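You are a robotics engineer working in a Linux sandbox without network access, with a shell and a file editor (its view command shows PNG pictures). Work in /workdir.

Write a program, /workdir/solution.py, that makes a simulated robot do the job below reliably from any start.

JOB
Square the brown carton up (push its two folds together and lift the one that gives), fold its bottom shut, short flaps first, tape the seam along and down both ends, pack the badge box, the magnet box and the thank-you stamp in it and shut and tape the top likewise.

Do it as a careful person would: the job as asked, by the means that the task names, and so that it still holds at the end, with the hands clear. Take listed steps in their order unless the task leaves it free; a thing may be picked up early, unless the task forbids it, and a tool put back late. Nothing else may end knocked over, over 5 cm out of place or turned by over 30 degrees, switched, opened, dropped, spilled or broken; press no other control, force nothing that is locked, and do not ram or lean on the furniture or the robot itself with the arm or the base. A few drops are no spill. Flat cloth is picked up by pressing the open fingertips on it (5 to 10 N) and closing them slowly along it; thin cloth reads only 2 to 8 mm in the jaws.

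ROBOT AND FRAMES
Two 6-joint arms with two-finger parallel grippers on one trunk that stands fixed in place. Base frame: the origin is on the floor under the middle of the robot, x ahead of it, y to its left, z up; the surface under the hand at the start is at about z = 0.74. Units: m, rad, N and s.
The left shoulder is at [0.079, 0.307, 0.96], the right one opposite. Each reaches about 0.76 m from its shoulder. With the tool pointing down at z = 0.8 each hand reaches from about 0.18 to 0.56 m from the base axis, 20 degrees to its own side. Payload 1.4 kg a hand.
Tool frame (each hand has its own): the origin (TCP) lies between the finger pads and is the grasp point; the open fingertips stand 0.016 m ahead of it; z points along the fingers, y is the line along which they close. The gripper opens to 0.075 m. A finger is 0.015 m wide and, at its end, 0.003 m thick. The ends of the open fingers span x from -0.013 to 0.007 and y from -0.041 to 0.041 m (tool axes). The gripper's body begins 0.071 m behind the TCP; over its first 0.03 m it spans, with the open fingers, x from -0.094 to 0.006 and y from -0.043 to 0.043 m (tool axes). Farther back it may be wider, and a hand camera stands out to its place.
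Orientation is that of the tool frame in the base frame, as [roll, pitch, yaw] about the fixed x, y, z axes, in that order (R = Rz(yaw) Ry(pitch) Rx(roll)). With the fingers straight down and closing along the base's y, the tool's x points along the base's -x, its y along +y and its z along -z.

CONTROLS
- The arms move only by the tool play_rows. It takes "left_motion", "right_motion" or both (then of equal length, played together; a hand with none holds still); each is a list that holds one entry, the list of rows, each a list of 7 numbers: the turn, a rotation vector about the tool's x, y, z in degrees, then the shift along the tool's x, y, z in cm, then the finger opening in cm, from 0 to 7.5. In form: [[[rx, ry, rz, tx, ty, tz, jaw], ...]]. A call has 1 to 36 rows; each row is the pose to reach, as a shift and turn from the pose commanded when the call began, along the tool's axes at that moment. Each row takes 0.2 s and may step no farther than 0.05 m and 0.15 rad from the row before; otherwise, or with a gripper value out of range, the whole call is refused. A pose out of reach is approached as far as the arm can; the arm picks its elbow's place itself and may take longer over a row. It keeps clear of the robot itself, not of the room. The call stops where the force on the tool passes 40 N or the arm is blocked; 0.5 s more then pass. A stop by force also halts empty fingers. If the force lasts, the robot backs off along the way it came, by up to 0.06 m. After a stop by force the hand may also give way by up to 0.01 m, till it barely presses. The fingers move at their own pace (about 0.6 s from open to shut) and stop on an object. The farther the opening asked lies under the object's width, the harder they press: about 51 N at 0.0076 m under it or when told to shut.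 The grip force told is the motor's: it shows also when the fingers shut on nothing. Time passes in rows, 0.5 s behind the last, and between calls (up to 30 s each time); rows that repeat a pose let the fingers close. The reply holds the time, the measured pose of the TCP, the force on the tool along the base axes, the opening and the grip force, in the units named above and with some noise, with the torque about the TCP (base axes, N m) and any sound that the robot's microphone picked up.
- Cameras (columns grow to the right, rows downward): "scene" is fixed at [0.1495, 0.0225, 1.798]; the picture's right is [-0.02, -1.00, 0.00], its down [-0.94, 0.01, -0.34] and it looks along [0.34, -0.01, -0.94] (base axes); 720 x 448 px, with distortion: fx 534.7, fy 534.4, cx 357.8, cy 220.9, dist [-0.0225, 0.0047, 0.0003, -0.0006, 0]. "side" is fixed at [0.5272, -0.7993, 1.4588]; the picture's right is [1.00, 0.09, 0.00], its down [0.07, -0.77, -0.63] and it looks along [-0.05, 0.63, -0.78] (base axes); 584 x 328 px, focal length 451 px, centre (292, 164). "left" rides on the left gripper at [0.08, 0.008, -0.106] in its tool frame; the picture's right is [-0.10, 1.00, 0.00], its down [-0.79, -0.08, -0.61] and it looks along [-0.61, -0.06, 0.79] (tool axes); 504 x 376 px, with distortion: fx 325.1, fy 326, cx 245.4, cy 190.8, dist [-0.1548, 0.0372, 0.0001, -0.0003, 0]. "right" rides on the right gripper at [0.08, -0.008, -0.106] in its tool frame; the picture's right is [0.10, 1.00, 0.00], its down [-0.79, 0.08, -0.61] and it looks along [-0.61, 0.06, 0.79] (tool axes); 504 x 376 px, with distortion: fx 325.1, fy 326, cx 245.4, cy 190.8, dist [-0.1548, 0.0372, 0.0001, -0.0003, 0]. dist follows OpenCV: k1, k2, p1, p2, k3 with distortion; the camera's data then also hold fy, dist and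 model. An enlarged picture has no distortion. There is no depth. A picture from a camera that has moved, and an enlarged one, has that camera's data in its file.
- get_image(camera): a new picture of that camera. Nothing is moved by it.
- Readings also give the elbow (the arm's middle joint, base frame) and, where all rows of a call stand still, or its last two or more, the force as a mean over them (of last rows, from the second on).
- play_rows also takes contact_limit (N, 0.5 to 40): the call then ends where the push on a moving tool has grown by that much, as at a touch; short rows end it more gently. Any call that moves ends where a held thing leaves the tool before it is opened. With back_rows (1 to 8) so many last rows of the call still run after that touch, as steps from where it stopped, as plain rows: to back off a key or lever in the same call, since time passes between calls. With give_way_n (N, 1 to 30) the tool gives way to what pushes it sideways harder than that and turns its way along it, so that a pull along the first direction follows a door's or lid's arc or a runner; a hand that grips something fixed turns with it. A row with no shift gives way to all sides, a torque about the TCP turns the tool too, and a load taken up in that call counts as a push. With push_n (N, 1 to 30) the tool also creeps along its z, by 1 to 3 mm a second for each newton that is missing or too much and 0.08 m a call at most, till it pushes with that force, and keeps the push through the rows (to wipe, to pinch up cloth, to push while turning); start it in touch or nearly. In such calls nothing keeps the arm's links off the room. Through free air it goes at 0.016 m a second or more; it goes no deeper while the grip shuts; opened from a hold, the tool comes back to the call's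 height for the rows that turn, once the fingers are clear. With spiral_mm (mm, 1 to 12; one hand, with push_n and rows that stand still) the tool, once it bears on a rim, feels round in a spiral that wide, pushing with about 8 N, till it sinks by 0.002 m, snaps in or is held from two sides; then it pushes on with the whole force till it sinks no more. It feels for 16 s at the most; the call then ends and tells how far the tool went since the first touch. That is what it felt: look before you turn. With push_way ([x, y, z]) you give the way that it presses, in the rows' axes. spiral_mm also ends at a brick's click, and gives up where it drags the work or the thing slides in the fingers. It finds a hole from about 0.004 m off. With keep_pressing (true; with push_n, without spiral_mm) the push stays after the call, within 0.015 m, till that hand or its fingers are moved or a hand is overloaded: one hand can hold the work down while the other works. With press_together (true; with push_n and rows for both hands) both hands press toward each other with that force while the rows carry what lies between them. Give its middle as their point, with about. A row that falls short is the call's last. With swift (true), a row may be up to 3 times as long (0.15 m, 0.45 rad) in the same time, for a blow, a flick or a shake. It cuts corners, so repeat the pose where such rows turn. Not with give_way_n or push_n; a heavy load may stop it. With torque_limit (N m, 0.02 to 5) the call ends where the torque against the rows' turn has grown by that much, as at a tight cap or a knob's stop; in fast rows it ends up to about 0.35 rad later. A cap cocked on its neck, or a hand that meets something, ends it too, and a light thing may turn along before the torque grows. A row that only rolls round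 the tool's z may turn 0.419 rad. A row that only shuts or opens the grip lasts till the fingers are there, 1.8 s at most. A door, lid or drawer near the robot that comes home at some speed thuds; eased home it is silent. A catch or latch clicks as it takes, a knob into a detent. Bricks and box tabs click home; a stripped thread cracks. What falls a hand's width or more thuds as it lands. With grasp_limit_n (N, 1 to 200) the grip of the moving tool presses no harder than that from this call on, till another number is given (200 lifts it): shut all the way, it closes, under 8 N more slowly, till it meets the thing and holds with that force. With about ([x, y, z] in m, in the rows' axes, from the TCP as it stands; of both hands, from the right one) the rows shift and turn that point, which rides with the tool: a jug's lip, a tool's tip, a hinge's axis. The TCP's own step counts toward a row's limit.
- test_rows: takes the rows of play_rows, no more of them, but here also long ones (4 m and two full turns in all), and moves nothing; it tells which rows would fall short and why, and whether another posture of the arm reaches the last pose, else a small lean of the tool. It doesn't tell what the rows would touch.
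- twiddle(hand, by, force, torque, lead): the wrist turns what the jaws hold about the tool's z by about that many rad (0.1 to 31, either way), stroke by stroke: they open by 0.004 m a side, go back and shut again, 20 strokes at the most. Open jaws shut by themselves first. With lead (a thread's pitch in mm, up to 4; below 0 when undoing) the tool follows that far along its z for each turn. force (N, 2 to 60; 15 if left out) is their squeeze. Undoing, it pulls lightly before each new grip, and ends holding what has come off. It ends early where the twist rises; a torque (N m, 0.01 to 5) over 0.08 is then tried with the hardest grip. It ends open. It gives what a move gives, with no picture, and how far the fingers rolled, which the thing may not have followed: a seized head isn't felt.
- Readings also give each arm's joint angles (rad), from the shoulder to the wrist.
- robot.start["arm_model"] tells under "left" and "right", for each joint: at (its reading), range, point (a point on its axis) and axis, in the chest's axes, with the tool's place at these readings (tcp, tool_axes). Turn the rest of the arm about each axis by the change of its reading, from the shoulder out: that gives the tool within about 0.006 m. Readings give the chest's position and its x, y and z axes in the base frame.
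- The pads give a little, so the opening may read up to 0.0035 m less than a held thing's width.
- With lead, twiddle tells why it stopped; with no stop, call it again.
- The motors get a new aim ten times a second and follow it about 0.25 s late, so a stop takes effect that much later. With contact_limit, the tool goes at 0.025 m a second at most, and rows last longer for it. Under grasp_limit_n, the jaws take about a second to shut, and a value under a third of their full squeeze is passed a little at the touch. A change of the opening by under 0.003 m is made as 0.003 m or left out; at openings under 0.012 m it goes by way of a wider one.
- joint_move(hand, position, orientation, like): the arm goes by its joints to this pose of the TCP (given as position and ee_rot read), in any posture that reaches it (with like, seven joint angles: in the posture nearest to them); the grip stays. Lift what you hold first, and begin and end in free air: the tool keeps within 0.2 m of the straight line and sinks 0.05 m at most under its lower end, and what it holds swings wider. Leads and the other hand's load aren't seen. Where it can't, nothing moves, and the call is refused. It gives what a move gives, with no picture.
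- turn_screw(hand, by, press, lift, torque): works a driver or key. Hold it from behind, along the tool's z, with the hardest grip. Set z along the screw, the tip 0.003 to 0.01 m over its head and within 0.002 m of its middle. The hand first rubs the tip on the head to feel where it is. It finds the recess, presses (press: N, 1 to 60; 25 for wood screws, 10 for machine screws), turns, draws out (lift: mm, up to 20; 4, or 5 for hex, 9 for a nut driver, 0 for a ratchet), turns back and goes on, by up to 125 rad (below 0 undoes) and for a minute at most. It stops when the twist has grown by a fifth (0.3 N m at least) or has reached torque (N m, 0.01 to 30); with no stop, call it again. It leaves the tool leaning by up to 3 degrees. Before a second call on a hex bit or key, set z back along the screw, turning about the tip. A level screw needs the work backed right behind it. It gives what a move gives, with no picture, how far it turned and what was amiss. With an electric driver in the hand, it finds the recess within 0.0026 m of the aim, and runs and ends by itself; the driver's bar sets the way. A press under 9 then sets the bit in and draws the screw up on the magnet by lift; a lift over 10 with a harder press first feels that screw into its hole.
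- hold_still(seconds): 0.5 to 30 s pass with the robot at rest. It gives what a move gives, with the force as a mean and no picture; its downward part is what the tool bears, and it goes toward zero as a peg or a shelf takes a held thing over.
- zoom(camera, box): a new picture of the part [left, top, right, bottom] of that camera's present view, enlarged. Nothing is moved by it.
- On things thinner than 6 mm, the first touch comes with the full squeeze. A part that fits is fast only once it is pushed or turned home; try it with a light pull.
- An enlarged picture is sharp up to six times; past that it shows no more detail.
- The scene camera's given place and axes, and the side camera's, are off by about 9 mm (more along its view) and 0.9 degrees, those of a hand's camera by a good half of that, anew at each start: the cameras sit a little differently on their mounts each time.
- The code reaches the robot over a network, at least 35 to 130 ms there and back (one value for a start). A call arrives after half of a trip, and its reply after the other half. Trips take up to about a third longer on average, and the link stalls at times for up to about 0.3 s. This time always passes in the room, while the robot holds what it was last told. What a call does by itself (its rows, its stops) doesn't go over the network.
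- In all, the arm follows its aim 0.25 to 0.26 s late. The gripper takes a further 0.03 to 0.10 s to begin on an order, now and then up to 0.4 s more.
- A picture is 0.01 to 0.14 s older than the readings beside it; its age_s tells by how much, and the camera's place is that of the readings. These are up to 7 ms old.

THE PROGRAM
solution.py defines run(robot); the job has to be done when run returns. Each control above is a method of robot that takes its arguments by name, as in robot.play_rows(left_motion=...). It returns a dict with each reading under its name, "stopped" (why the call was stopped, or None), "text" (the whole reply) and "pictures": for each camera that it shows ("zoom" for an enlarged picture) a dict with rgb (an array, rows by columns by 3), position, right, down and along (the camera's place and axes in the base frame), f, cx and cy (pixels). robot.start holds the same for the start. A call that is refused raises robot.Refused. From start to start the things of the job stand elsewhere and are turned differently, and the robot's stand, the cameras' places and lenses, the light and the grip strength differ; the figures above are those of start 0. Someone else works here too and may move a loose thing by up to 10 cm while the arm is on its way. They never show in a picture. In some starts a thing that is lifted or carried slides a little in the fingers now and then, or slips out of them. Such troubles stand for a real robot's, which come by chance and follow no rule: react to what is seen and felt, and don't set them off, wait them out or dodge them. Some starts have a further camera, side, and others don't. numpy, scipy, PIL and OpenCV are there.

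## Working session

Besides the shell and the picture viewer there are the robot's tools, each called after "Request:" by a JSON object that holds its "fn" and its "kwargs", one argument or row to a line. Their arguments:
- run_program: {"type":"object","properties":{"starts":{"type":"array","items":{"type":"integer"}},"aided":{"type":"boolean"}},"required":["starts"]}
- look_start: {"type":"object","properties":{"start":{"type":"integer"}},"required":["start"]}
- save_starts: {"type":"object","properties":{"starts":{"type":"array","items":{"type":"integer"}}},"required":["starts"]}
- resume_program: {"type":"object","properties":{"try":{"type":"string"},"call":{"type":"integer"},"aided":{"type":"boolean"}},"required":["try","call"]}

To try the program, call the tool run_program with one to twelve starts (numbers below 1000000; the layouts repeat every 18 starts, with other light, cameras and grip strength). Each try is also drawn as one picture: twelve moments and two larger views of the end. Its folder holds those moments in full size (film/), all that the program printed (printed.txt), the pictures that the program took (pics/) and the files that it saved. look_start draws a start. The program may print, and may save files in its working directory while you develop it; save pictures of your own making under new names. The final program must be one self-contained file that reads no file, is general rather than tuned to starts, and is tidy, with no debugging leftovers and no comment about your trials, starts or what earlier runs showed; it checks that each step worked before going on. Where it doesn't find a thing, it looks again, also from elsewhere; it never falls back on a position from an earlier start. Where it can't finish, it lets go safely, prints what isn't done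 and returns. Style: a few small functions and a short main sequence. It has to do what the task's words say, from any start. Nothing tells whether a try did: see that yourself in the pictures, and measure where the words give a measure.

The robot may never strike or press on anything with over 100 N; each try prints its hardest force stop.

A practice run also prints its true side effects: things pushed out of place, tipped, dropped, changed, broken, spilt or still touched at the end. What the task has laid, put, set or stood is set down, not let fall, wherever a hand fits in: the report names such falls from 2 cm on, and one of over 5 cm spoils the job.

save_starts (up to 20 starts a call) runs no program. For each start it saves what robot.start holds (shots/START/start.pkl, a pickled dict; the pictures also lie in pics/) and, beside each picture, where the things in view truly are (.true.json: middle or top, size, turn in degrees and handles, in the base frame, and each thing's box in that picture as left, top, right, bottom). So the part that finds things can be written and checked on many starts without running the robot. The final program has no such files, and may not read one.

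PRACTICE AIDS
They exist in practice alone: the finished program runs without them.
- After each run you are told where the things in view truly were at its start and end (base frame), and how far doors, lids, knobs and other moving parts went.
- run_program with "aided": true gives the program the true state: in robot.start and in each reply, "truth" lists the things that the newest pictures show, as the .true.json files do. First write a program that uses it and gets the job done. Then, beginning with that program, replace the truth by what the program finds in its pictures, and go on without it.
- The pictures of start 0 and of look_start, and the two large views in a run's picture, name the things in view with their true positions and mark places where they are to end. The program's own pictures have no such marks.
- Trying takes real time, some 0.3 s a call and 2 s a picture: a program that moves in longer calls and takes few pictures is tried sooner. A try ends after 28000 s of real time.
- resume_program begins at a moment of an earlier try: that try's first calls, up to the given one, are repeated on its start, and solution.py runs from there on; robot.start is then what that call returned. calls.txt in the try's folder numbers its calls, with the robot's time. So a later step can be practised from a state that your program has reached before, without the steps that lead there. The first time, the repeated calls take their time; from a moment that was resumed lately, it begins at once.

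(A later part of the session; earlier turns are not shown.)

Request:
{"fn": "run_program", "kwargs": {
  "starts": [0,5,14,17],
  "aided": true
}}

```text
start 0: the program ran to its end; ended at 517 s after 313 calls; force stops 0; side effects: none; picture: runs/055_start0/film.png
truly, at the start (base frame, m): badge box middle [0.318, 0.043, 0.755], turned 7.0 degrees; brown carton inside top [0.403, -0.206, 0.818], turned -91.0 degrees; magnet box middle [0.606, -0.003, 0.757], turned 60.0 degrees; thank-you stamp middle [0.43, -0.009, 0.752], turned -129.0 degrees; brown carton back bottom flap middle [0.356, -0.356, 0.751], turned to 0.0 degrees (shut 90.0, open 0.0); brown carton front bottom flap middle [0.358, -0.206, 0.742], turned to 0.0 degrees (shut 90.0, open 0.0); brown carton right bottom flap middle [0.36, -0.391, 0.744], turned to -0.0 degrees (shut 90.0, open 0.0); brown carton back wall middle [0.445, -0.357, 0.751], turned to 178.0 degrees (shut 90.0, open 0.0); brown carton left bottom flap middle [0.363, -0.171, 0.748], turned to 0.0 degrees (shut 90.0, open 0.0); brown carton right wall middle [0.445, -0.392, 0.744], turned to 2.0 degrees (shut 90.0, open 0.0); brown carton left wall middle [0.448, -0.172, 0.748], turned to 2.0 degrees (shut 90.0, open 0.0); brown carton back top flap middle [0.534, -0.358, 0.751], turned to 0.0 degrees (shut 90.0, open 0.0); brown carton front top flap middle [0.536, -0.208, 0.742], turned to 0.0 degrees (shut 90.0, open 0.0); brown carton left top flap middle [0.533, -0.173, 0.748], turned to 0.0 degrees (shut 90.0, open 0.0); teal tape gun middle [0.487, -0.532, 0.769], turned -9.0 degrees
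truly, at the end (base frame, m): brown carton middle [0.389, 0.001, 0.742], turned -90.0 degrees; badge box middle [0.291, 0.325, 0.755], turned 0.0 degrees; brown carton inside top [0.345, 0.001, 0.818], turned -90.0 degrees; magnet box middle [0.499, 0.323, 0.757], turned -10.0 degrees; thank-you stamp middle [0.391, 0.325, 0.752], turned 179.0 degrees; brown carton right bottom flap middle [0.305, -0.184, 0.744], turned to 0.0 degrees (shut 90.0, open 0.0); brown carton back bottom flap middle [0.301, -0.149, 0.751], turned to 0.0 degrees (shut 90.0, open 0.0); brown carton right wall middle [0.39, -0.184, 0.744], turned to 2.0 degrees (shut 90.0, open 0.0); teal tape gun middle [0.487, -0.532, 0.769], turned -9.0 degrees; brown carton back wall middle [0.39, -0.149, 0.751], turned to 178.0 degrees (shut 90.0, open 0.0); brown carton right top flap middle [0.475, -0.183, 0.744], turned to 0.0 degrees (shut 90.0, open 0.0); brown carton back top flap middle [0.479, -0.148, 0.751], turned to 0.0 degrees (shut 90.0, open 0.0)
truly, parts that move: brown carton back bottom flap turns from 90 (shut) to 0 (open) degrees: 0 at the start, 0 to 0 on the way, 0 at the end; brown carton front bottom flap turns from 90 (shut) to 0 (open) degrees: 0 at the start, 0 to 0 on the way, 0 at the end; brown carton right bottom flap turns from 90 (shut) to 0 (open) degrees: -0 at the start, -0 to -0 on the way, 0 at the end; brown carton back wall turns from 90 (shut) to 0 (open) degrees: 178 at the start, 178 to 178 on the way, 178 at the end; brown carton left bottom flap turns from 90 (shut) to 0 (open) degrees: 0 at the start, 0 to 0 on the way, 0 at the end; brown carton right wall turns from 90 (shut) to 0 (open) degrees: 2 at the start, 2 to 2 on the way, 2 at the end; brown carton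 left wall turns from 90 (shut) to 0 (open) degrees: 2 at the start, 2 to 2 on the way, 2 at the end; brown carton back top flap turns from 90 (shut) to 0 (open) degrees: 0 at the start, 0 to 0 on the way, 0 at the end
clear_table: stopped in row 5 (left hand): the held thing left the tool; the commanded pose is now the measured one
centre_flat: the flat carton could not be brought between the arms
centre_flat: the flat carton could not be brought between the arms
centre_flat: the flat carton could not be brought between the arms

start 5: the program ran to its end; ended at 184 s after 126 calls; force stops 0; side effects: none; picture: runs/055_start5/film.png
truly, at the start (base frame, m): badge box middle [0.568, 0.063, 0.755], turned -179.0 degrees; brown carton inside top [0.39, -0.209, 0.818], turned -117.0 degrees; magnet box middle [0.428, 0.013, 0.757], turned 23.0 degrees; thank-you stamp middle [0.595, -0.097, 0.752], turned -149.0 degrees; brown carton back wall middle [0.362, -0.363, 0.751], turned to 178.0 degrees (shut 90.0, open 0.0); brown carton back bottom flap middle [0.283, -0.323, 0.751], turned to 0.0 degrees (shut 90.0, open 0.0); brown carton right wall middle [0.346, -0.395, 0.744], turned to 2.0 degrees (shut 90.0, open 0.0); brown carton right bottom flap middle [0.27, -0.356, 0.744], turned to -0.0 degrees (shut 90.0, open 0.0); brown carton back top flap middle [0.441, -0.403, 0.751], turned to 0.0 degrees (shut 90.0, open 0.0); brown carton right top flap middle [0.421, -0.433, 0.744], turned to -0.0 degrees (shut 90.0, open 0.0); brown carton front bottom flap middle [0.35, -0.189, 0.742], turned to 0.0 degrees (shut 90.0, open 0.0); brown carton left wall middle [0.446, -0.198, 0.748], turned to 2.0 degrees (shut 90.0, open 0.0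); brown carton left bottom flap middle [0.37, -0.16, 0.748], turned to 0.0 degrees (shut 90.0, open 0.0); brown carton front top flap middle [0.509, -0.27, 0.742], turned to 0.0 degrees (shut 90.0, open 0.0); brown carton left top flap middle [0.521, -0.237, 0.748], turned to 0.0 degrees (shut 90.0, open 0.0); teal tape gun middle [0.556, -0.662, 0.769], turned 19.0 degrees
truly, at the end (base frame, m): brown carton middle [0.401, -0.003, 0.742], turned -89.0 degrees; badge box middle [0.388, 0.323, 0.755], turned 180.0 degrees; brown carton inside top [0.356, -0.003, 0.818], turned -89.0 degrees; magnet box middle [0.283, 0.323, 0.757], turned 12.0 degrees; thank-you stamp middle [0.487, 0.32, 0.752], turned -179.0 degrees; brown carton right bottom flap middle [0.319, -0.189, 0.744], turned to 0.0 degrees (shut 90.0, open 0.0); brown carton back bottom flap middle [0.314, -0.154, 0.751], turned to 0.0 degrees (shut 90.0, open 0.0); brown carton right wall middle [0.404, -0.188, 0.744], turned to 2.0 degrees (shut 90.0, open 0.0); brown carton back wall middle [0.403, -0.153, 0.751], turned to 178.0 degrees (shut 90.0, open 0.0); brown carton right top flap middle [0.489, -0.186, 0.744], turned to 0.0 degrees (shut 90.0, open 0.0); brown carton back top flap middle [0.492, -0.151, 0.751], turned to 0.0 degrees (shut 90.0, open 0.0)
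truly, parts that move: brown carton back wall turns from 90 (shut) to 0 (open) degrees: 178 at the start, 178 to 178 on the way, 178 at the end; brown carton back bottom flap turns from 90 (shut) to 0 (open) degrees: 0 at the start, 0 to 0 on the way, 0 at the end; brown carton right wall turns from 90 (shut) to 0 (open) degrees: 2 at the start, 2 to 2 on the way, 2 at the end; brown carton right bottom flap turns from 90 (shut) to 0 (open) degrees: -0 at the start, -0 to -0 on the way, 0 at the end; brown carton back top flap turns from 90 (shut) to 0 (open) degrees: 0 at the start, 0 to 0 on the way, 0 at the end; brown carton right top flap turns from 90 (shut) to 0 (open) degrees: -0 at the start, -0 to -0 on the way, 0 at the end; brown carton front bottom flap turns from 90 (shut) to 0 (open) degrees: 0 at the start, 0 to 0 on the way, 0 at the end; brown carton left wall turns from 90 (shut) to 0 (open) degrees: 2 at the start, 2 to 2 on the way, 2 at the end

start 14: the program ran to its end; ended at 164 s after 119 calls; force stops 0; side effects: none; picture: runs/055_start14/film.png
truly, at the start (base frame, m): badge box middle [0.451, -0.01, 0.755], turned -33.0 degrees; brown carton inside top [0.414, -0.192, 0.818], turned -112.0 degrees; magnet box middle [0.436, 0.163, 0.757], turned 96.0 degrees; thank-you stamp middle [0.701, 0.06, 0.752], turned -178.0 degrees; brown carton front bottom flap middle [0.373, -0.175, 0.742], turned to 0.0 degrees (shut 90.0, open 0.0); brown carton left bottom flap middle [0.39, -0.144, 0.748], turned to 0.0 degrees (shut 90.0, open 0.0); brown carton back bottom flap middle [0.318, -0.314, 0.751], turned to 0.0 degrees (shut 90.0, open 0.0); brown carton left wall middle [0.469, -0.175, 0.748], turned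 to 2.0 degrees (shut 90.0, open 0.0); brown carton back wall middle [0.4, -0.347, 0.751], turned to 178.0 degrees (shut 90.0, open 0.0); brown carton front top flap middle [0.538, -0.241, 0.742], turned to 0.0 degrees (shut 90.0, open 0.0); brown carton left top flap middle [0.548, -0.207, 0.748], turned to 0.0 degrees (shut 90.0, open 0.0); brown carton back top flap middle [0.483, -0.38, 0.751], turned to 0.0 degrees (shut 90.0, open 0.0)
truly, at the end (base frame, m): brown carton middle [0.396, -0.006, 0.742], turned -86.0 degrees; badge box middle [0.383, 0.326, 0.755], turned -1.0 degrees; brown carton inside top [0.352, -0.009, 0.818], turned -86.0 degrees; magnet box middle [0.284, 0.323, 0.757], turned 138.0 degrees; thank-you stamp middle [0.493, 0.317, 0.752], turned 180.0 degrees; brown carton back bottom flap middle [0.317, -0.161, 0.751], turned to 0.0 degrees (shut 90.0, open 0.0); brown carton right wall middle [0.408, -0.191, 0.744], turned to 2.0 degrees (shut 90.0, open 0.0); brown carton back wall middle [0.405, -0.155, 0.751], turned to 178.0 degrees (shut 90.0, open 0.0); brown carton right top flap middle [0.492, -0.185, 0.744], turned to 0.0 degrees (shut 90.0, open 0.0); brown carton back top flap middle [0.494, -0.15, 0.751], turned to 0.0 degrees (shut 90.0, open 0.0)
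truly, parts that move: brown carton front bottom flap turns from 90 (shut) to 0 (open) degrees: 0 at the start, 0 to 0 on the way, 0 at the end; brown carton left bottom flap turns from 90 (shut) to 0 (open) degrees: 0 at the start, 0 to 0 on the way, 0 at the end; brown carton back bottom flap turns from 90 (shut) to 0 (open) degrees: 0 at the start, 0 to 0 on the way, 0 at the end; brown carton left wall turns from 90 (shut) to 0 (open) degrees: 2 at the start, 2 to 2 on the way, 2 at the end; brown carton back wall turns from 90 (shut) to 0 (open) degrees: 178 at the start, 178 to 178 on the way, 178 at the end; brown carton front top flap turns from 90 (shut) to 0 (open) degrees: 0 at the start, 0 to 0 on the way, 0 at the end; brown carton left top flap turns from 90 (shut) to 0 (open) degrees: 0 at the start, 0 to 0 on the way, 0 at the end; brown carton back top flap turns from 90 (shut) to 0 (open) degrees: 0 at the start, 0 to 0 on the way, 0 at the end

start 17: the program ran to its end; ended at 185 s after 136 calls; force stops 0; side effects: none; picture: runs/055_start17/film.png
truly, at the start (base frame, m): badge box middle [0.206, 0.041, 0.755], turned -30.0 degrees; brown carton inside top [0.273, -0.254, 0.818], turned -11.0 degrees; magnet box middle [0.327, 0.009, 0.757], turned 89.0 degrees; thank-you stamp middle [0.327, 0.112, 0.752], turned 128.0 degrees; brown carton left top flap middle [0.263, -0.12, 0.748], turned to 0.0 degrees (shut 90.0, open 0.0); brown carton front top flap middle [0.298, -0.123, 0.742], turned to 0.0 degrees (shut 90.0, open 0.0); brown carton left bottom flap middle [0.231, -0.287, 0.748], turned to 0.0 degrees (shut 90.0, open 0.0); brown carton front bottom flap middle [0.265, -0.298, 0.742], turned to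 0.0 degrees (shut 90.0, open 0.0); brown carton left wall middle [0.247, -0.204, 0.748], turned to 2.0 degrees (shut 90.0, open 0.0); brown carton back bottom flap middle [0.412, -0.326, 0.751], turned to 0.0 degrees (shut 90.0, open 0.0); brown carton back top flap middle [0.446, -0.151, 0.751], turned to 0.0 degrees (shut 90.0, open 0.0); brown carton back wall middle [0.429, -0.238, 0.751], turned to 178.0 degrees (shut 90.0, open 0.0); brown carton right bottom flap middle [0.447, -0.328, 0.744], turned to -0.0 degrees (shut 90.0, open 0.0); teal tape gun middle [0.433, -0.545, 0.769], turned -8.0 degrees; leaflet middle [0.68, -0.115, 0.873], turned -94.0 degrees
truly, at the end (base frame, m): brown carton middle [0.282, -0.21, 0.742], turned -11.0 degrees; badge box middle [0.206, 0.041, 0.755], turned -30.0 degrees; brown carton inside top [0.273, -0.254, 0.818], turned -11.0 degrees; magnet box middle [0.327, 0.009, 0.757], turned 89.0 degrees; thank-you stamp middle [0.288, 0.327, 0.752], turned 154.0 degrees; brown carton left bottom flap middle [0.231, -0.287, 0.748], turned to 0.0 degrees (shut 90.0, open 0.0); brown carton front bottom flap middle [0.265, -0.298, 0.742], turned to 0.0 degrees (shut 90.0, open 0.0); brown carton back bottom flap middle [0.412, -0.326, 0.751], turned to 0.0 degrees (shut 90.0, open 0.0); brown carton left wall middle [0.247, -0.204, 0.748], turned to 2.0 degrees (shut 90.0, open 0.0); brown carton right bottom flap middle [0.447, -0.328, 0.744], turned to -0.0 degrees (shut 90.0, open 0.0); brown carton back wall middle [0.429, -0.238, 0.751], turned to 178.0 degrees (shut 90.0, open 0.0); teal tape gun middle [0.433, -0.545, 0.769], turned -8.0 degrees; brown carton left top flap middle [0.263, -0.12, 0.748], turned to 0.0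 degrees (shut 90.0, open 0.0); brown carton front top flap middle [0.298, -0.123, 0.742], turned to 0.0 degrees (shut 90.0, open 0.0); brown carton back top flap middle [0.446, -0.151, 0.751], turned to 0.0 degrees (shut 90.0, open 0.0)
truly, parts that move: brown carton left top flap turns from 90 (shut) to 0 (open) degrees: 0 at the start, 0 to 0 on the way, 0 at the end; brown carton front top flap turns from 90 (shut) to 0 (open) degrees: 0 at the start, 0 to 0 on the way, 0 at the end; brown carton left bottom flap turns from 90 (shut) to 0 (open) degrees: 0 at the start, 0 to 0 on the way, 0 at the end; brown carton front bottom flap turns from 90 (shut) to 0 (open) degrees: 0 at the start, 0 to 0 on the way, 0 at the end; brown carton left wall turns from 90 (shut) to 0 (open) degrees: 2 at the start, 2 to 2 on the way, 2 at the end; brown carton back bottom flap turns from 90 (shut) to 0 (open) degrees: 0 at the start, 0 to 0 on the way, 0 at the end; brown carton back top flap turns from 90 (shut) to 0 (open) degrees: 0 at the start, 0 to 0 on the way, 0 at the end; brown carton back wall turns from 90 (shut) to 0 (open) degrees: 178 at the start, 178 to 178 on the way, 178 at the end
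clear_table: the badge box could not be taken
clear_table: the badge box could not be taken
clear_table: the badge box could not be taken
```

```bash
cd /workdir; for s in 0 5 14 17; do echo "--- $s"; grep -v '^#' runs/055_start$s/log.txt | cut -c1-100; done; grep -h 'stopped\|reach\|leant' runs/055*/log.txt | cut -c1-250
```

```text
--- 0
== calibrate #0 0s C[446 -282 746] el0 az89 W2 B0/0/0/0 T0/?/0/0
  cal seen 0.72 matched 0.89 z [-0.9 0.6 -0.1 -1.0 -1.1 0.9 0.0 -0.9 -0.3 0.1 2.2 -0.2 -0.2 0.1 -0.1
  gauge [ 7.4  5.2 -0.2]
== clear_table #63 53s C[454 -277 746] el0 az89 W2 B0/0/0/0 T0/?/0/0
  item badge box [327 42] err [0 -7] 0
  item thank-you stamp [440 -7] err [2 -3] 0
  item magnet box None
  item magnet box None
  item magnet box None
  item magnet box None
  item magnet box [604 -9] err [-10 -10] -2
  TROUBLE clear_table stopped in row 5 (left hand): the held thing left the tool; the commanded pose
  item magnet box [612 -4] err [-7 -5] -2
== centre_flat #114 166s C[454 -277 746] el0 az89 W2 B0/0/0/0 T0/?/0/0
  flat [ 453.3 -276.8   -0.9] err [0 0] 0.0
  flat [ 412.1 -104.7   -1.2] err [-1 -1] 0.2
  flat [400.5 -78.7   4.4] err [0 -2] 0.2
  flat [400.5 -77.8   3.6] err [0 -1] 0.1
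  flat [400.4 -77.4   3.5] err [-1 -1] 0.1
  flat [400.1 -77.    3.2] err [0 -1] 0.2
  flat [399.9 -76.5   3. ] err [0 -1] 0.3
  flat [399.5 -75.9   2.7] err [0 -2] 0.2
  flat [399.2 -75.5   2.5] err [0 -1] 0.1
  TROUBLE centre_flat the flat carton could not be brought between the arms
  flat [398.9 -74.9   2.1] err [0 -2] 0.1
  flat [398.5 -74.5   1.8] err [0 -2] 0.2
  flat [398.1 -73.9   0.9] err [-1 -2] 0.1
  flat [398.  -73.5   0.8] err [0 -1] 0.2
  flat [397.9 -73.2   0.7] err [0 -1] 0.2
  flat [397.9 -72.9   0.7] err [0 -1] 0.2
  flat [397.9 -72.5   0.5] err [0 -1] -0.0
  flat [397.9 -72.3   0.6] err [0 -2] 0.2
  flat [397.9 -72.1   0.6] err [0 -2] 0.1
  TROUBLE centre_flat the flat carton could not be brought between the arms
  flat [398.1 -71.8   0.4] err [-1 -1] 0.1
  flat [398.2 -71.6   0.3] err [-1 -2] 0.2
  flat [398.1 -71.5   0.2] err [-1 -2] 0.2
  flat [397.7 -70.9   0.3] err [0 -1] 0.0
  flat [397.8 -70.7   0.4] err [0 -1] -0.0
  flat [398.  -70.6   0.3] err [0 -1] 0.2
  flat [398.  -70.5   0.3] err [-1 -1] 0.2
  flat [397.7 -70.1   0.1] err [0 -2] 0.3
  flat [397.8 -70.   -0. ] err [0 -1] 0.2
  TROUBLE centre_flat the flat carton could not be brought between the arms
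== FAILED centre_flat
--- 5
== calibrate #0 0s C[396 -296 746] el0 az63 W2 B0/0/0/0 T0/0/0/0
  cal seen 0.76 matched 0.94 z [-0.5 0.1 0.6 0.7 -0.6 0.6 0.0 0.3 -0.7 -0.1 1.2 -0.1 0.7 0.2 0.2 0.4
  gauge [-4.8  1.1 -0.1]
== clear_table #63 55s C[391 -295 746] el0 az63 W2 B0/0/0/0 T0/0/0/0
  item magnet box [421 16] err [-2 2] 0
  item badge box [558 67] err [-6 3] 0
  item thank-you stamp [588 -95] err [-2 2] 0
== centre_flat #88 108s C[391 -295 746] el0 az63 W2 B0/0/0/0 T0/0/0/0
  flat [ 391.  -295.2  -27. ] err [0 0] 0.0
  flat [404.1 -89.7  -3.6] err [-1 -1] -0.0
  flat [399.8 -80.5   0.6] err [-1 -1] -0.1
  flat [398.5 -79.1   0.7] err [-1 -1] -0.1
  flat [397.1 -78.    0.7] err [-1 -1] 0.0
  flat [396.8 -77.5   0.8] err [-1 -1] -0.0
== end #126 184s C[397 -77 746] el0 az-89 W2 B0/0/0/0 T0/0/0/0
--- 14
== calibrate #0 0s 
  cal seen 0.78 matched 0.92 z [-0.7 0.7 -1.2 0.8 0.0 0.1 0.0 -1.6 -0.8 -1.0 0.7 0.0 -0.1 -0.5 -1.2 
  gauge [-3.5  3.5 -0.1]
== clear_table #61 47s 
  item magnet box [432 165] err [-1 -2] 0
  item badge box [444 -8] err [-4 -2] 0
  item thank-you stamp None
  item thank-you stamp None
  item thank-you stamp None
  item thank-you stamp None
  item thank-you stamp [688 64] err [-10 1] 1
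== centre_flat #102 132s 
  flat [ 424.4 -274.1  -21.8] err [0 0] 0.0
  flat [403.5 -91.7   0.9] err [0 -1] 0.1
  flat [397.  -78.2   3.5] err [0 -1] 0.0
== end #119 163s 
--- 17
== calibrate #0 0s 
  cal seen 0.75 matched 0.95 z [0.1 0.0 -0.3 0.3 -0.7 1.0 0.0 -0.8 -0.6 -0.9 0.5 0.0 -0.4 -0.3 -0.1 
  gauge [-11.6  -4.5  -0.6]
== clear_table #63 50s 
  item thank-you stamp [320 108] err [1 0] 0
  item badge box None
  item badge box None
  item badge box [196 38] err [-1 0] 0
  item badge box None
  item badge box None
  TROUBLE clear_table the badge box could not be taken
  item badge box None
  item badge box None
  item badge box [196 38] err [-1 0] -1
  item badge box None
  item badge box None
  TROUBLE clear_table the badge box could not be taken
  item badge box None
  item badge box None
  item badge box None
  item badge box None
  item badge box None
  TROUBLE clear_table the badge box could not be taken
== FAILED clear_table
#101 141s set_aside |l[601 32 806] e[91 -296 2]52d F[-1 0 0] g22 C[454 -277 746] el0 az89 W2 B0/0/0/0 T0/?/0/0 stopped:stopped in row 5 (left hand): the held thing left the tool; the commanded pose is now the measured one
  TROUBLE clear_table stopped in row 5 (left hand): the held thing left the tool; the commanded pose is now the measured one
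```

```bash
cd /workdir; ls; wc -l src/*; cat src/1_base.py
```

```text
b.sh
dev
l.sh
m.py
mk.py
pics
r.py
runs
shots
solution.py
src
start0
v
  341 src/1_base.py
  214 src/2_see.py
  129 src/3_look.py
  103 src/4_items.py
   29 src/5_square.py
   27 src/9_main.py
  843 total
"""Squares up a flat carton, folds and tapes its bottom, turns it over, packs it, and folds and tapes its top."""
from collections import namedtuple

import cv2
import numpy as np
from scipy.spatial.transform import Rotation

X, Y, Z = np.eye(3)
ZERO = np.zeros(3)
DEG = np.pi / 180
TABLE = 0.74


class Trouble(Exception):
    """A step did not go as planned."""


def check(condition, trouble):
    if not condition:
        raise Trouble(trouble)


# ---- geometry

def turn(vector):
    return cv2.Rodrigues(np.asarray(vector, float))[0]


def turn_of(R):
    return cv2.Rodrigues(R)[0].ravel()


def norm(vector):
    return float(np.linalg.norm(vector))


def unit(vector):
    return np.asarray(vector, float) / norm(vector)


def cross(a, b):
    return np.array([a[1] * b[2] - a[2] * b[1], a[2] * b[0] - a[0] * b[2], a[0] * b[1] - a[1] * b[0]])


def heading(yaw):
    return np.array([np.cos(yaw), np.sin(yaw), 0])


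def wrap(angle, period=2 * np.pi):
    return (angle + period / 2) % period - period / 2


def frame(z, y):
    """The tool orientation that points along z and closes as nearly as it can along y."""
    z = unit(z)
    y = unit(y - z * (y @ z))
    return np.column_stack([cross(y, z), y, z])


def lean(towards, degrees):
    """Straight down, tipped towards a level direction."""
    return unit(towards) * np.sin(degrees * DEG) - Z * np.cos(degrees * DEG)


def between(a, b, share):
    return a[0] + (b[0] - a[0]) * share, a[1] @ turn(turn_of(a[1].T @ b[1]) * share)


# ---- the arms

Aim = namedtuple('Aim', 'p R jaw wrench', defaults=(None, np.zeros(6)))
TIP = np.array([0, 0, 0.016])
HAND_OUTLINE = np.array([[0.1, 0, -0.106], [-0.094, 0.043, -0.071], [-0.094, -0.043, -0.071], [0.006, 0.043, -0.071],
                         [0.006, -0.043, -0.071], [-0.044, 0.04, -0.166], [-0.044, -0.04, -0.166]])
JOINT_LOW = np.array([-2.583, -1.536, 0.035, -1.536, 0.035, -2.059])
JOINT_HIGH = np.array([3.019, 2.059, 3.054, 1.536, 3.107, 2.059])
JOINT_STIFFNESS = np.array([80, 80, 80, 10, 10, 10])
JOINT_FRICTION = np.radians([0.3, 1.3, 1.0, 1.2, 0.95, 0.85])
JOINT_FLEX = np.radians([0.03, 0.05, 0.1, 0.35, 0.6, 1.3])
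# How far an arm may differ from its readings: joint zeros, joint flex, shoulder place and turn, camera place and turn.
ARM_DOUBT = np.r_[np.radians([0.7, 1, 1, 3, 1.2, 2]), 0.5 * JOINT_FLEX, [0.008] * 3, [0.007] * 3, [0.004] * 3,
                  [0.006] * 3]
WRIST = np.array([0.044, 0, 0.1663])
FLANGE = turn(-90 * DEG * X)
UPPER_ARM, FOREARM, ELBOW_BEND = 0.264, np.hypot(0.06, 0.245), np.arctan2(0.06, 0.245)


def touch(point, R, force=ZERO, jaw=None, tip=TIP):
    """The aim that brings the tool's point tip to point and pushes with force there."""
    lever = R @ tip
    return Aim(point - lever, R, jaw, np.r_[force, cross(lever, force)])


class Arm:
    """One arm: its kinematics, how it truly deviates from them, and what it was last told."""

    def __init__(self, name, side):
        self.name, self.side = name, side
        self.mirror = np.diag([1.0, -side, 1.0])
        self.shoulder = np.array([0.06, 0.3 * side, 0.96])
        self.home = Aim(np.array([0.28, 0.38 * side, 1.06]), frame(lean(X, 25), Y))
        self.error = np.zeros(len(ARM_DOUBT))
        self.weight, self.weight_at = 0.0, ZERO
        self.lead = np.zeros(6)
        self.read = self.sent = self.aim = self.gap = None

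    def chain(self, q):
        """The ideal tool pose at these joint angles, with the joints' places and axes."""
        R = turn(q[0] * Z)
        places, axes = [ZERO, 0.02 * R[:, 0]], [Z] + [R[:, 1]] * 3
        for angle, link in zip(q[1:4], ([0, 0, UPPER_ARM], [-0.06, 0, 0.245], [0, 0, 0.074])):
            R = R @ turn(angle * Y)
            places.append(places[-1] + R @ link)
        axes.append(R[:, 0])
        R = R @ turn(q[4] * X)
        axes.append(R[:, 1])
        R = self.mirror @ R @ turn(q[5] * Y) @ FLANGE @ self.mirror
        places = np.array(places + places[-1:]) @ self.mirror + self.shoulder
        return places[-1] + R @ WRIST, R, places, -self.side * np.array(axes) @ self.mirror

    def solve(self, p, R):
        """The ideal joint angles for a tool pose, and how far the arm is from being stretched out."""
        w = self.mirror @ (p - R @ WRIST - self.shoulder)
        q1 = np.arctan2(w[1], w[0])
        M = turn(-q1 * Z) @ self.mirror @ R @ self.mirror
        q5, pitch = np.arccos(np.clip(M[1, 2], -1, 1)), (np.arctan2(M[0, 2], M[2, 2]) + 1) % (2 * np.pi) - 1
        M = (turn(pitch * Y) @ turn(q5 * X)).T @ M @ FLANGE.T
        out, up = np.hypot(w[0], w[1]) - 0.02 - 0.074 * np.sin(pitch), w[2] - 0.074 * np.cos(pitch)
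        bend = np.arccos(np.clip((out ** 2 + up ** 2 - UPPER_ARM ** 2 - FOREARM ** 2) / (2 * UPPER_ARM * FOREARM), -1, 1))
        q2 = np.arctan2(out, up) - np.arctan2(FOREARM * np.sin(bend), UPPER_ARM + FOREARM * np.cos(bend))
        q3 = bend + ELBOW_BEND
        q = np.array([q1, q2, q3, pitch - q2 - q3, q5, np.arctan2(M[0, 2], M[0, 0])])
        return q, UPPER_ARM + FOREARM - np.hypot(out, up)

    def torques(self, q, wrench):
        """Joint torques from the arm's own weight, and those that carry its load and push with wrench."""
        p, R, places, axes = self.chain(q)
        centres = np.array([ZERO, (places[1] + places[2]) / 2, (places[2] + places[3]) / 2, (places[3] + places[4]) / 2,
                            places[4] + 0.02 * R[:, 2], p + R @ [-0.03, 0, -0.09]])
        weights = 9.81 * np.array([[0], [1.2], [1.0], [0.45], [0.4], [0.7]])
        levers = np.cumsum((weights * centres)[::-1], 0)[::-1] - np.cumsum(weights[::-1], 0)[::-1] * places
        force = wrench[:3] + self.weight * Z
        moment = wrench[3:] + cross(R @ self.weight_at, self.weight * Z)
        return (axes * np.cross(levers, -Z)).sum(1), (axes * (np.cross(p - places, force) + moment)).sum(1)

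    def slack(self, q, wrench, error):
        """How far the links stand from the motors' angles."""
        own, work = self.torques(q, wrench)
        return error[:6] + (JOINT_FLEX + error[6:12]) * (own - work)

    def actual(self, q, wrench, error):
        """The true tool pose at these motor angles."""
        p, R = self.chain(q + self.slack(q, wrench, error))[:2]
        tilt = turn(error[15:18])
        return self.shoulder + error[12:15] + tilt @ (p - self.shoulder), tilt @ R

    def motors(self, aim):
        """The motor angles that truly reach an aim, and the room left to the arm's limits."""
        tilt = turn(-self.error[15:18])
        q, reach = self.solve(self.shoulder + tilt @ (aim.p - self.shoulder - self.error[12:15]), tilt @ aim.R)
        q = q - self.slack(q, aim.wrench, self.error)
        return q, min((q - JOINT_LOW).min(), (JOINT_HIGH - q).min(), 20 * reach)

    def ease(self, aims, above=0.0):
        """How comfortably these aims can be reached, clear of the table and the robot's platform."""
        points = np.concatenate([aim.p + HAND_OUTLINE @ aim.R.T for aim in aims])
        clear = np.minimum(points[:, 2] - TABLE - above, np.maximum(points[:, 0] - 0.175, points[:, 2] - 0.87)).min()
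        return min(8 * clear, *(self.motors(aim)[1] for aim in aims))

    def easiest(self, plans, enough=0.15, least=-np.inf, above=0.0):
        """The first of these lists of aims that is easy enough, or else the easiest; None if all are too hard."""
        best = None
        for plan in plans:
            ease = self.ease(plan, above)
            if ease > least:
                best, least = plan, ease
            if ease >= enough:
                break
        return best

    def pose(self):
        return self.actual(self.read, self.aim.wrench, self.error)

    def point(self, tip=TIP):
        p, R = self.pose()
        return p + R @ tip

    def command(self, q, wrench):
        """The pose to ask for, so that the soft, sticky joints come to q and push with wrench."""
        q = q + self.lead + self.torques(q, wrench)[1] / JOINT_STIFFNESS
        return self.chain(np.clip(q, JOINT_LOW + 0.005, JOINT_HIGH - 0.005))[:2]

    def rows_to(self, aim, step, swing):
        joints = np.abs(self.motors(aim)[0] - self.motors(self.aim)[0]).max()
        angle = norm(turn_of(self.aim.R.T @ aim.R))
        return int(np.ceil(max(norm(aim.p - self.aim.p) / step, angle / swing, joints / 0.2)))

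    def track(self, aim, count, by_joints):
        """The rows that lead to an aim, each a little ahead of the joints' friction."""
        start, aim = self.aim, aim._replace(jaw=self.aim.jaw if aim.jaw is None else aim.jaw)
        first = previous = self.motors(start)[0]
        last, rows = self.motors(aim)[0], []
        for share in np.arange(1, count + 1) / count:
            wrench = start.wrench + (aim.wrench - start.wrench) * share
            q, room = self.motors(Aim(*between(start, aim, share), None, wrench))
            if by_joints or room < -0.05 or np.abs(q - previous).max() > 0.6:
                q = first + (last - first) * share
            self.lead = np.clip(self.lead + 6 * (q - previous), np.minimum(self.lead, -JOINT_FRICTION),
                                np.maximum(self.lead, JOINT_FRICTION))
            rows.append((*self.command(q, wrench), aim.jaw))
            previous = q
        self.aim = aim
        return rows

    def nudge(self):
        """Rows that take out what the joints' friction has left of the way to the aim."""
        q = self.motors(self.aim)[0]
        miss = q - self.read
        pull = self.lead + miss
        lead = np.where((pull * miss > 0) & (np.abs(pull) > 0.7 * JOINT_FRICTION), pull,
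                        0.9 * JOINT_FRICTION * np.sign(miss))
        self.lead = np.where(np.abs(miss) > 0.12 * JOINT_FRICTION, lead, self.lead)
        return [(*self.command(q, self.aim.wrench), self.aim.jaw)] * 2

    def forget_aim(self):
        """Takes the place where the arm stands as its aim."""
        self.sent, self.lead = self.chain(self.read)[:2], np.zeros(6)
        self.aim = Aim(*self.actual(self.read, np.zeros(6), self.error), self.aim.jaw if self.aim else self.gap)


class Rig:
    """The robot's two arms and its cameras, and what is known of the things on the table."""

    def __init__(self, robot):
        self.robot = robot
        self.left, self.right = self.arms = Arm('left', 1), Arm('right', -1)
        self.scene_error = np.zeros(6)
        self.table_colour, self.heard, self.places = {}, [], {}
        self.scene = View(robot.start['pictures']['scene'])
        self.take_in(robot.start)
        for arm in self.arms:
            arm.forget_aim()

    def take_in(self, reply):
        for arm in self.arms:
            R = Rotation.from_euler('xyz', reply[arm.name + '_ee_rot']).as_matrix()
            joints = np.array(reply[arm.name + '_joint angles'])[[0, 1, 3, 4, 5, 6]]
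            solved = arm.solve(np.array(reply[arm.name + '_position']), R)[0]
            arm.read = solved if np.abs(solved - joints).max() < 0.006 else joints
            arm.gap = reply[arm.name + '_finger_gap']
        self.heard.append(str(reply.get('heard', '')))

    def send(self, plan, **options):
        """Plays rows of (position, orientation, jaw) for each arm in plan."""
        rows, last = {arm: [] for arm in plan}, {arm: arm.sent for arm in plan}
        for goals in zip(*plan.values()):
            count = 1 + int(max(max(norm(goal[0] - last[arm][0]) / 0.048, norm(turn_of(last[arm][1].T @ goal[1])) / 0.145)
                                for arm, goal in zip(plan, goals)))
            for arm, goal in zip(plan, goals):
                rows[arm] += [(*between(last[arm], goal, (i + 1) / count), goal[2]) for i in range(count)]
                last[arm] = goal
        total = len(next(iter(rows.values())))
        for part in np.array_split(np.arange(total), -(-total // 36)):
            motions = {}
            for arm in plan:
                p0, R0 = arm.sent
                motions[arm.name + '_motion'] = [[
                    np.r_[turn_of(R0.T @ R) / DEG, 100 * R0.T @ (p - p0), np.clip(100 * jaw, 0, 7.5)].tolist()
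                    for p, R, jaw in rows[arm][part[0]:part[-1] + 1]]]
                arm.sent = rows[arm][part[-1]][:2]
            reply = self.robot.play_rows(**motions, **options)
            self.take_in(reply)
            stop = reply['stopped'] or next((key for key in reply if 'out of reach' in key), None)
            if stop:
                for arm in plan:
                    arm.forget_aim()
                raise Trouble(stop)

    def move(self, legs, step=0.03, swing=0.1, rows=1, hold=1, by_joints=False):
        """Moves through legs, each a dict that gives some arms their next aim."""
        plan = {arm: [] for leg in legs for arm in leg}
        for leg in legs:
            count = max(rows, *(arm.rows_to(aim, step, swing) for arm, aim in leg.items()))
            for arm in plan:
                plan[arm] += arm.track(leg.get(arm, arm.aim), count, by_joints)
        self.send({arm: rows + rows[-1:] * hold for arm, rows in plan.items()})

    def go(self, arm, *aims, **pace):
        self.move([{arm: aim} for aim in aims], **pace)

    def travel(self, *legs, hold=0):
        self.move(legs, step=0.045, swing=0.14, hold=hold, by_joints=True)

    def swing(self, arm, aim):
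        """Lets the robot find its own way through free air; this also renews what the arm was last told."""
        q = np.clip(arm.motors(aim)[0], JOINT_LOW + 0.005, JOINT_HIGH - 0.005)
        p, R = arm.chain(q)[:2]
        self.take_in(self.robot.joint_move(hand=arm.name, position=p.tolist(), like=np.insert(q, 2, 0).tolist(),
                                           orientation=Rotation.from_matrix(R).as_euler('xyz').tolist()))
        arm.sent, arm.aim, arm.lead = (p, R), aim._replace(jaw=arm.aim.jaw), np.zeros(6)

    def shift(self, shifts, **pace):
        """Moves arms by so much from their aims, pushing no more."""
        self.move([{arm: Aim(arm.aim.p + by, arm.aim.R) for arm, by in shifts.items()}], **{'hold': 0, **pace})

    def grip(self, arms, jaw, rows=3, **options):
        for arm in arms:
            arm.aim = arm.aim._replace(jaw=jaw)
        self.send({arm: [(*arm.sent, jaw)] * rows for arm in arms}, **options)

    def settle(self, arms, tolerance=0.002):
        for _ in range(2):
            plan = {arm: arm.nudge() for arm in arms if norm(arm.pose()[0] - arm.aim.p) > tolerance}
            if plan:
                self.send(plan)

    def rest(self):
        """Brings the hands up and aside, out of the scene camera's way."""
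        leg = {arm: arm.home for arm in self.arms if norm(arm.aim.p - arm.home.p) > 0.01}
        if leg:
            self.travel(leg)

    def look(self, arm):
        """A picture from a hand's camera."""
        view = View(self.robot.get_image(camera=arm.name)['pictures'][arm.name], self.table_colour.get(arm.name))
        self.table_colour[arm.name] = view.table
        view.ride_on(arm)
        return view

    def overview(self, point=None, size=0.5):
        """A picture from the scene camera, enlarged around point if one is given."""
        if point is None:
            picture = self.robot.get_image(camera='scene')['pictures']['scene']
        else:
            middle, half = self.scene.project(point), self.scene.K[0, 0] * size / 2 / norm(point - self.scene.p)
            box = np.clip([middle - half, middle + half], 0, self.scene.warm.shape[::-1]).ravel()
            picture = self.robot.zoom(camera='scene', box=[int(edge) for edge in box])['pictures']['zoom']
        view = View(picture, self.scene.table)
        view.p, view.R = view.placed(self.scene_error)
        return view
```

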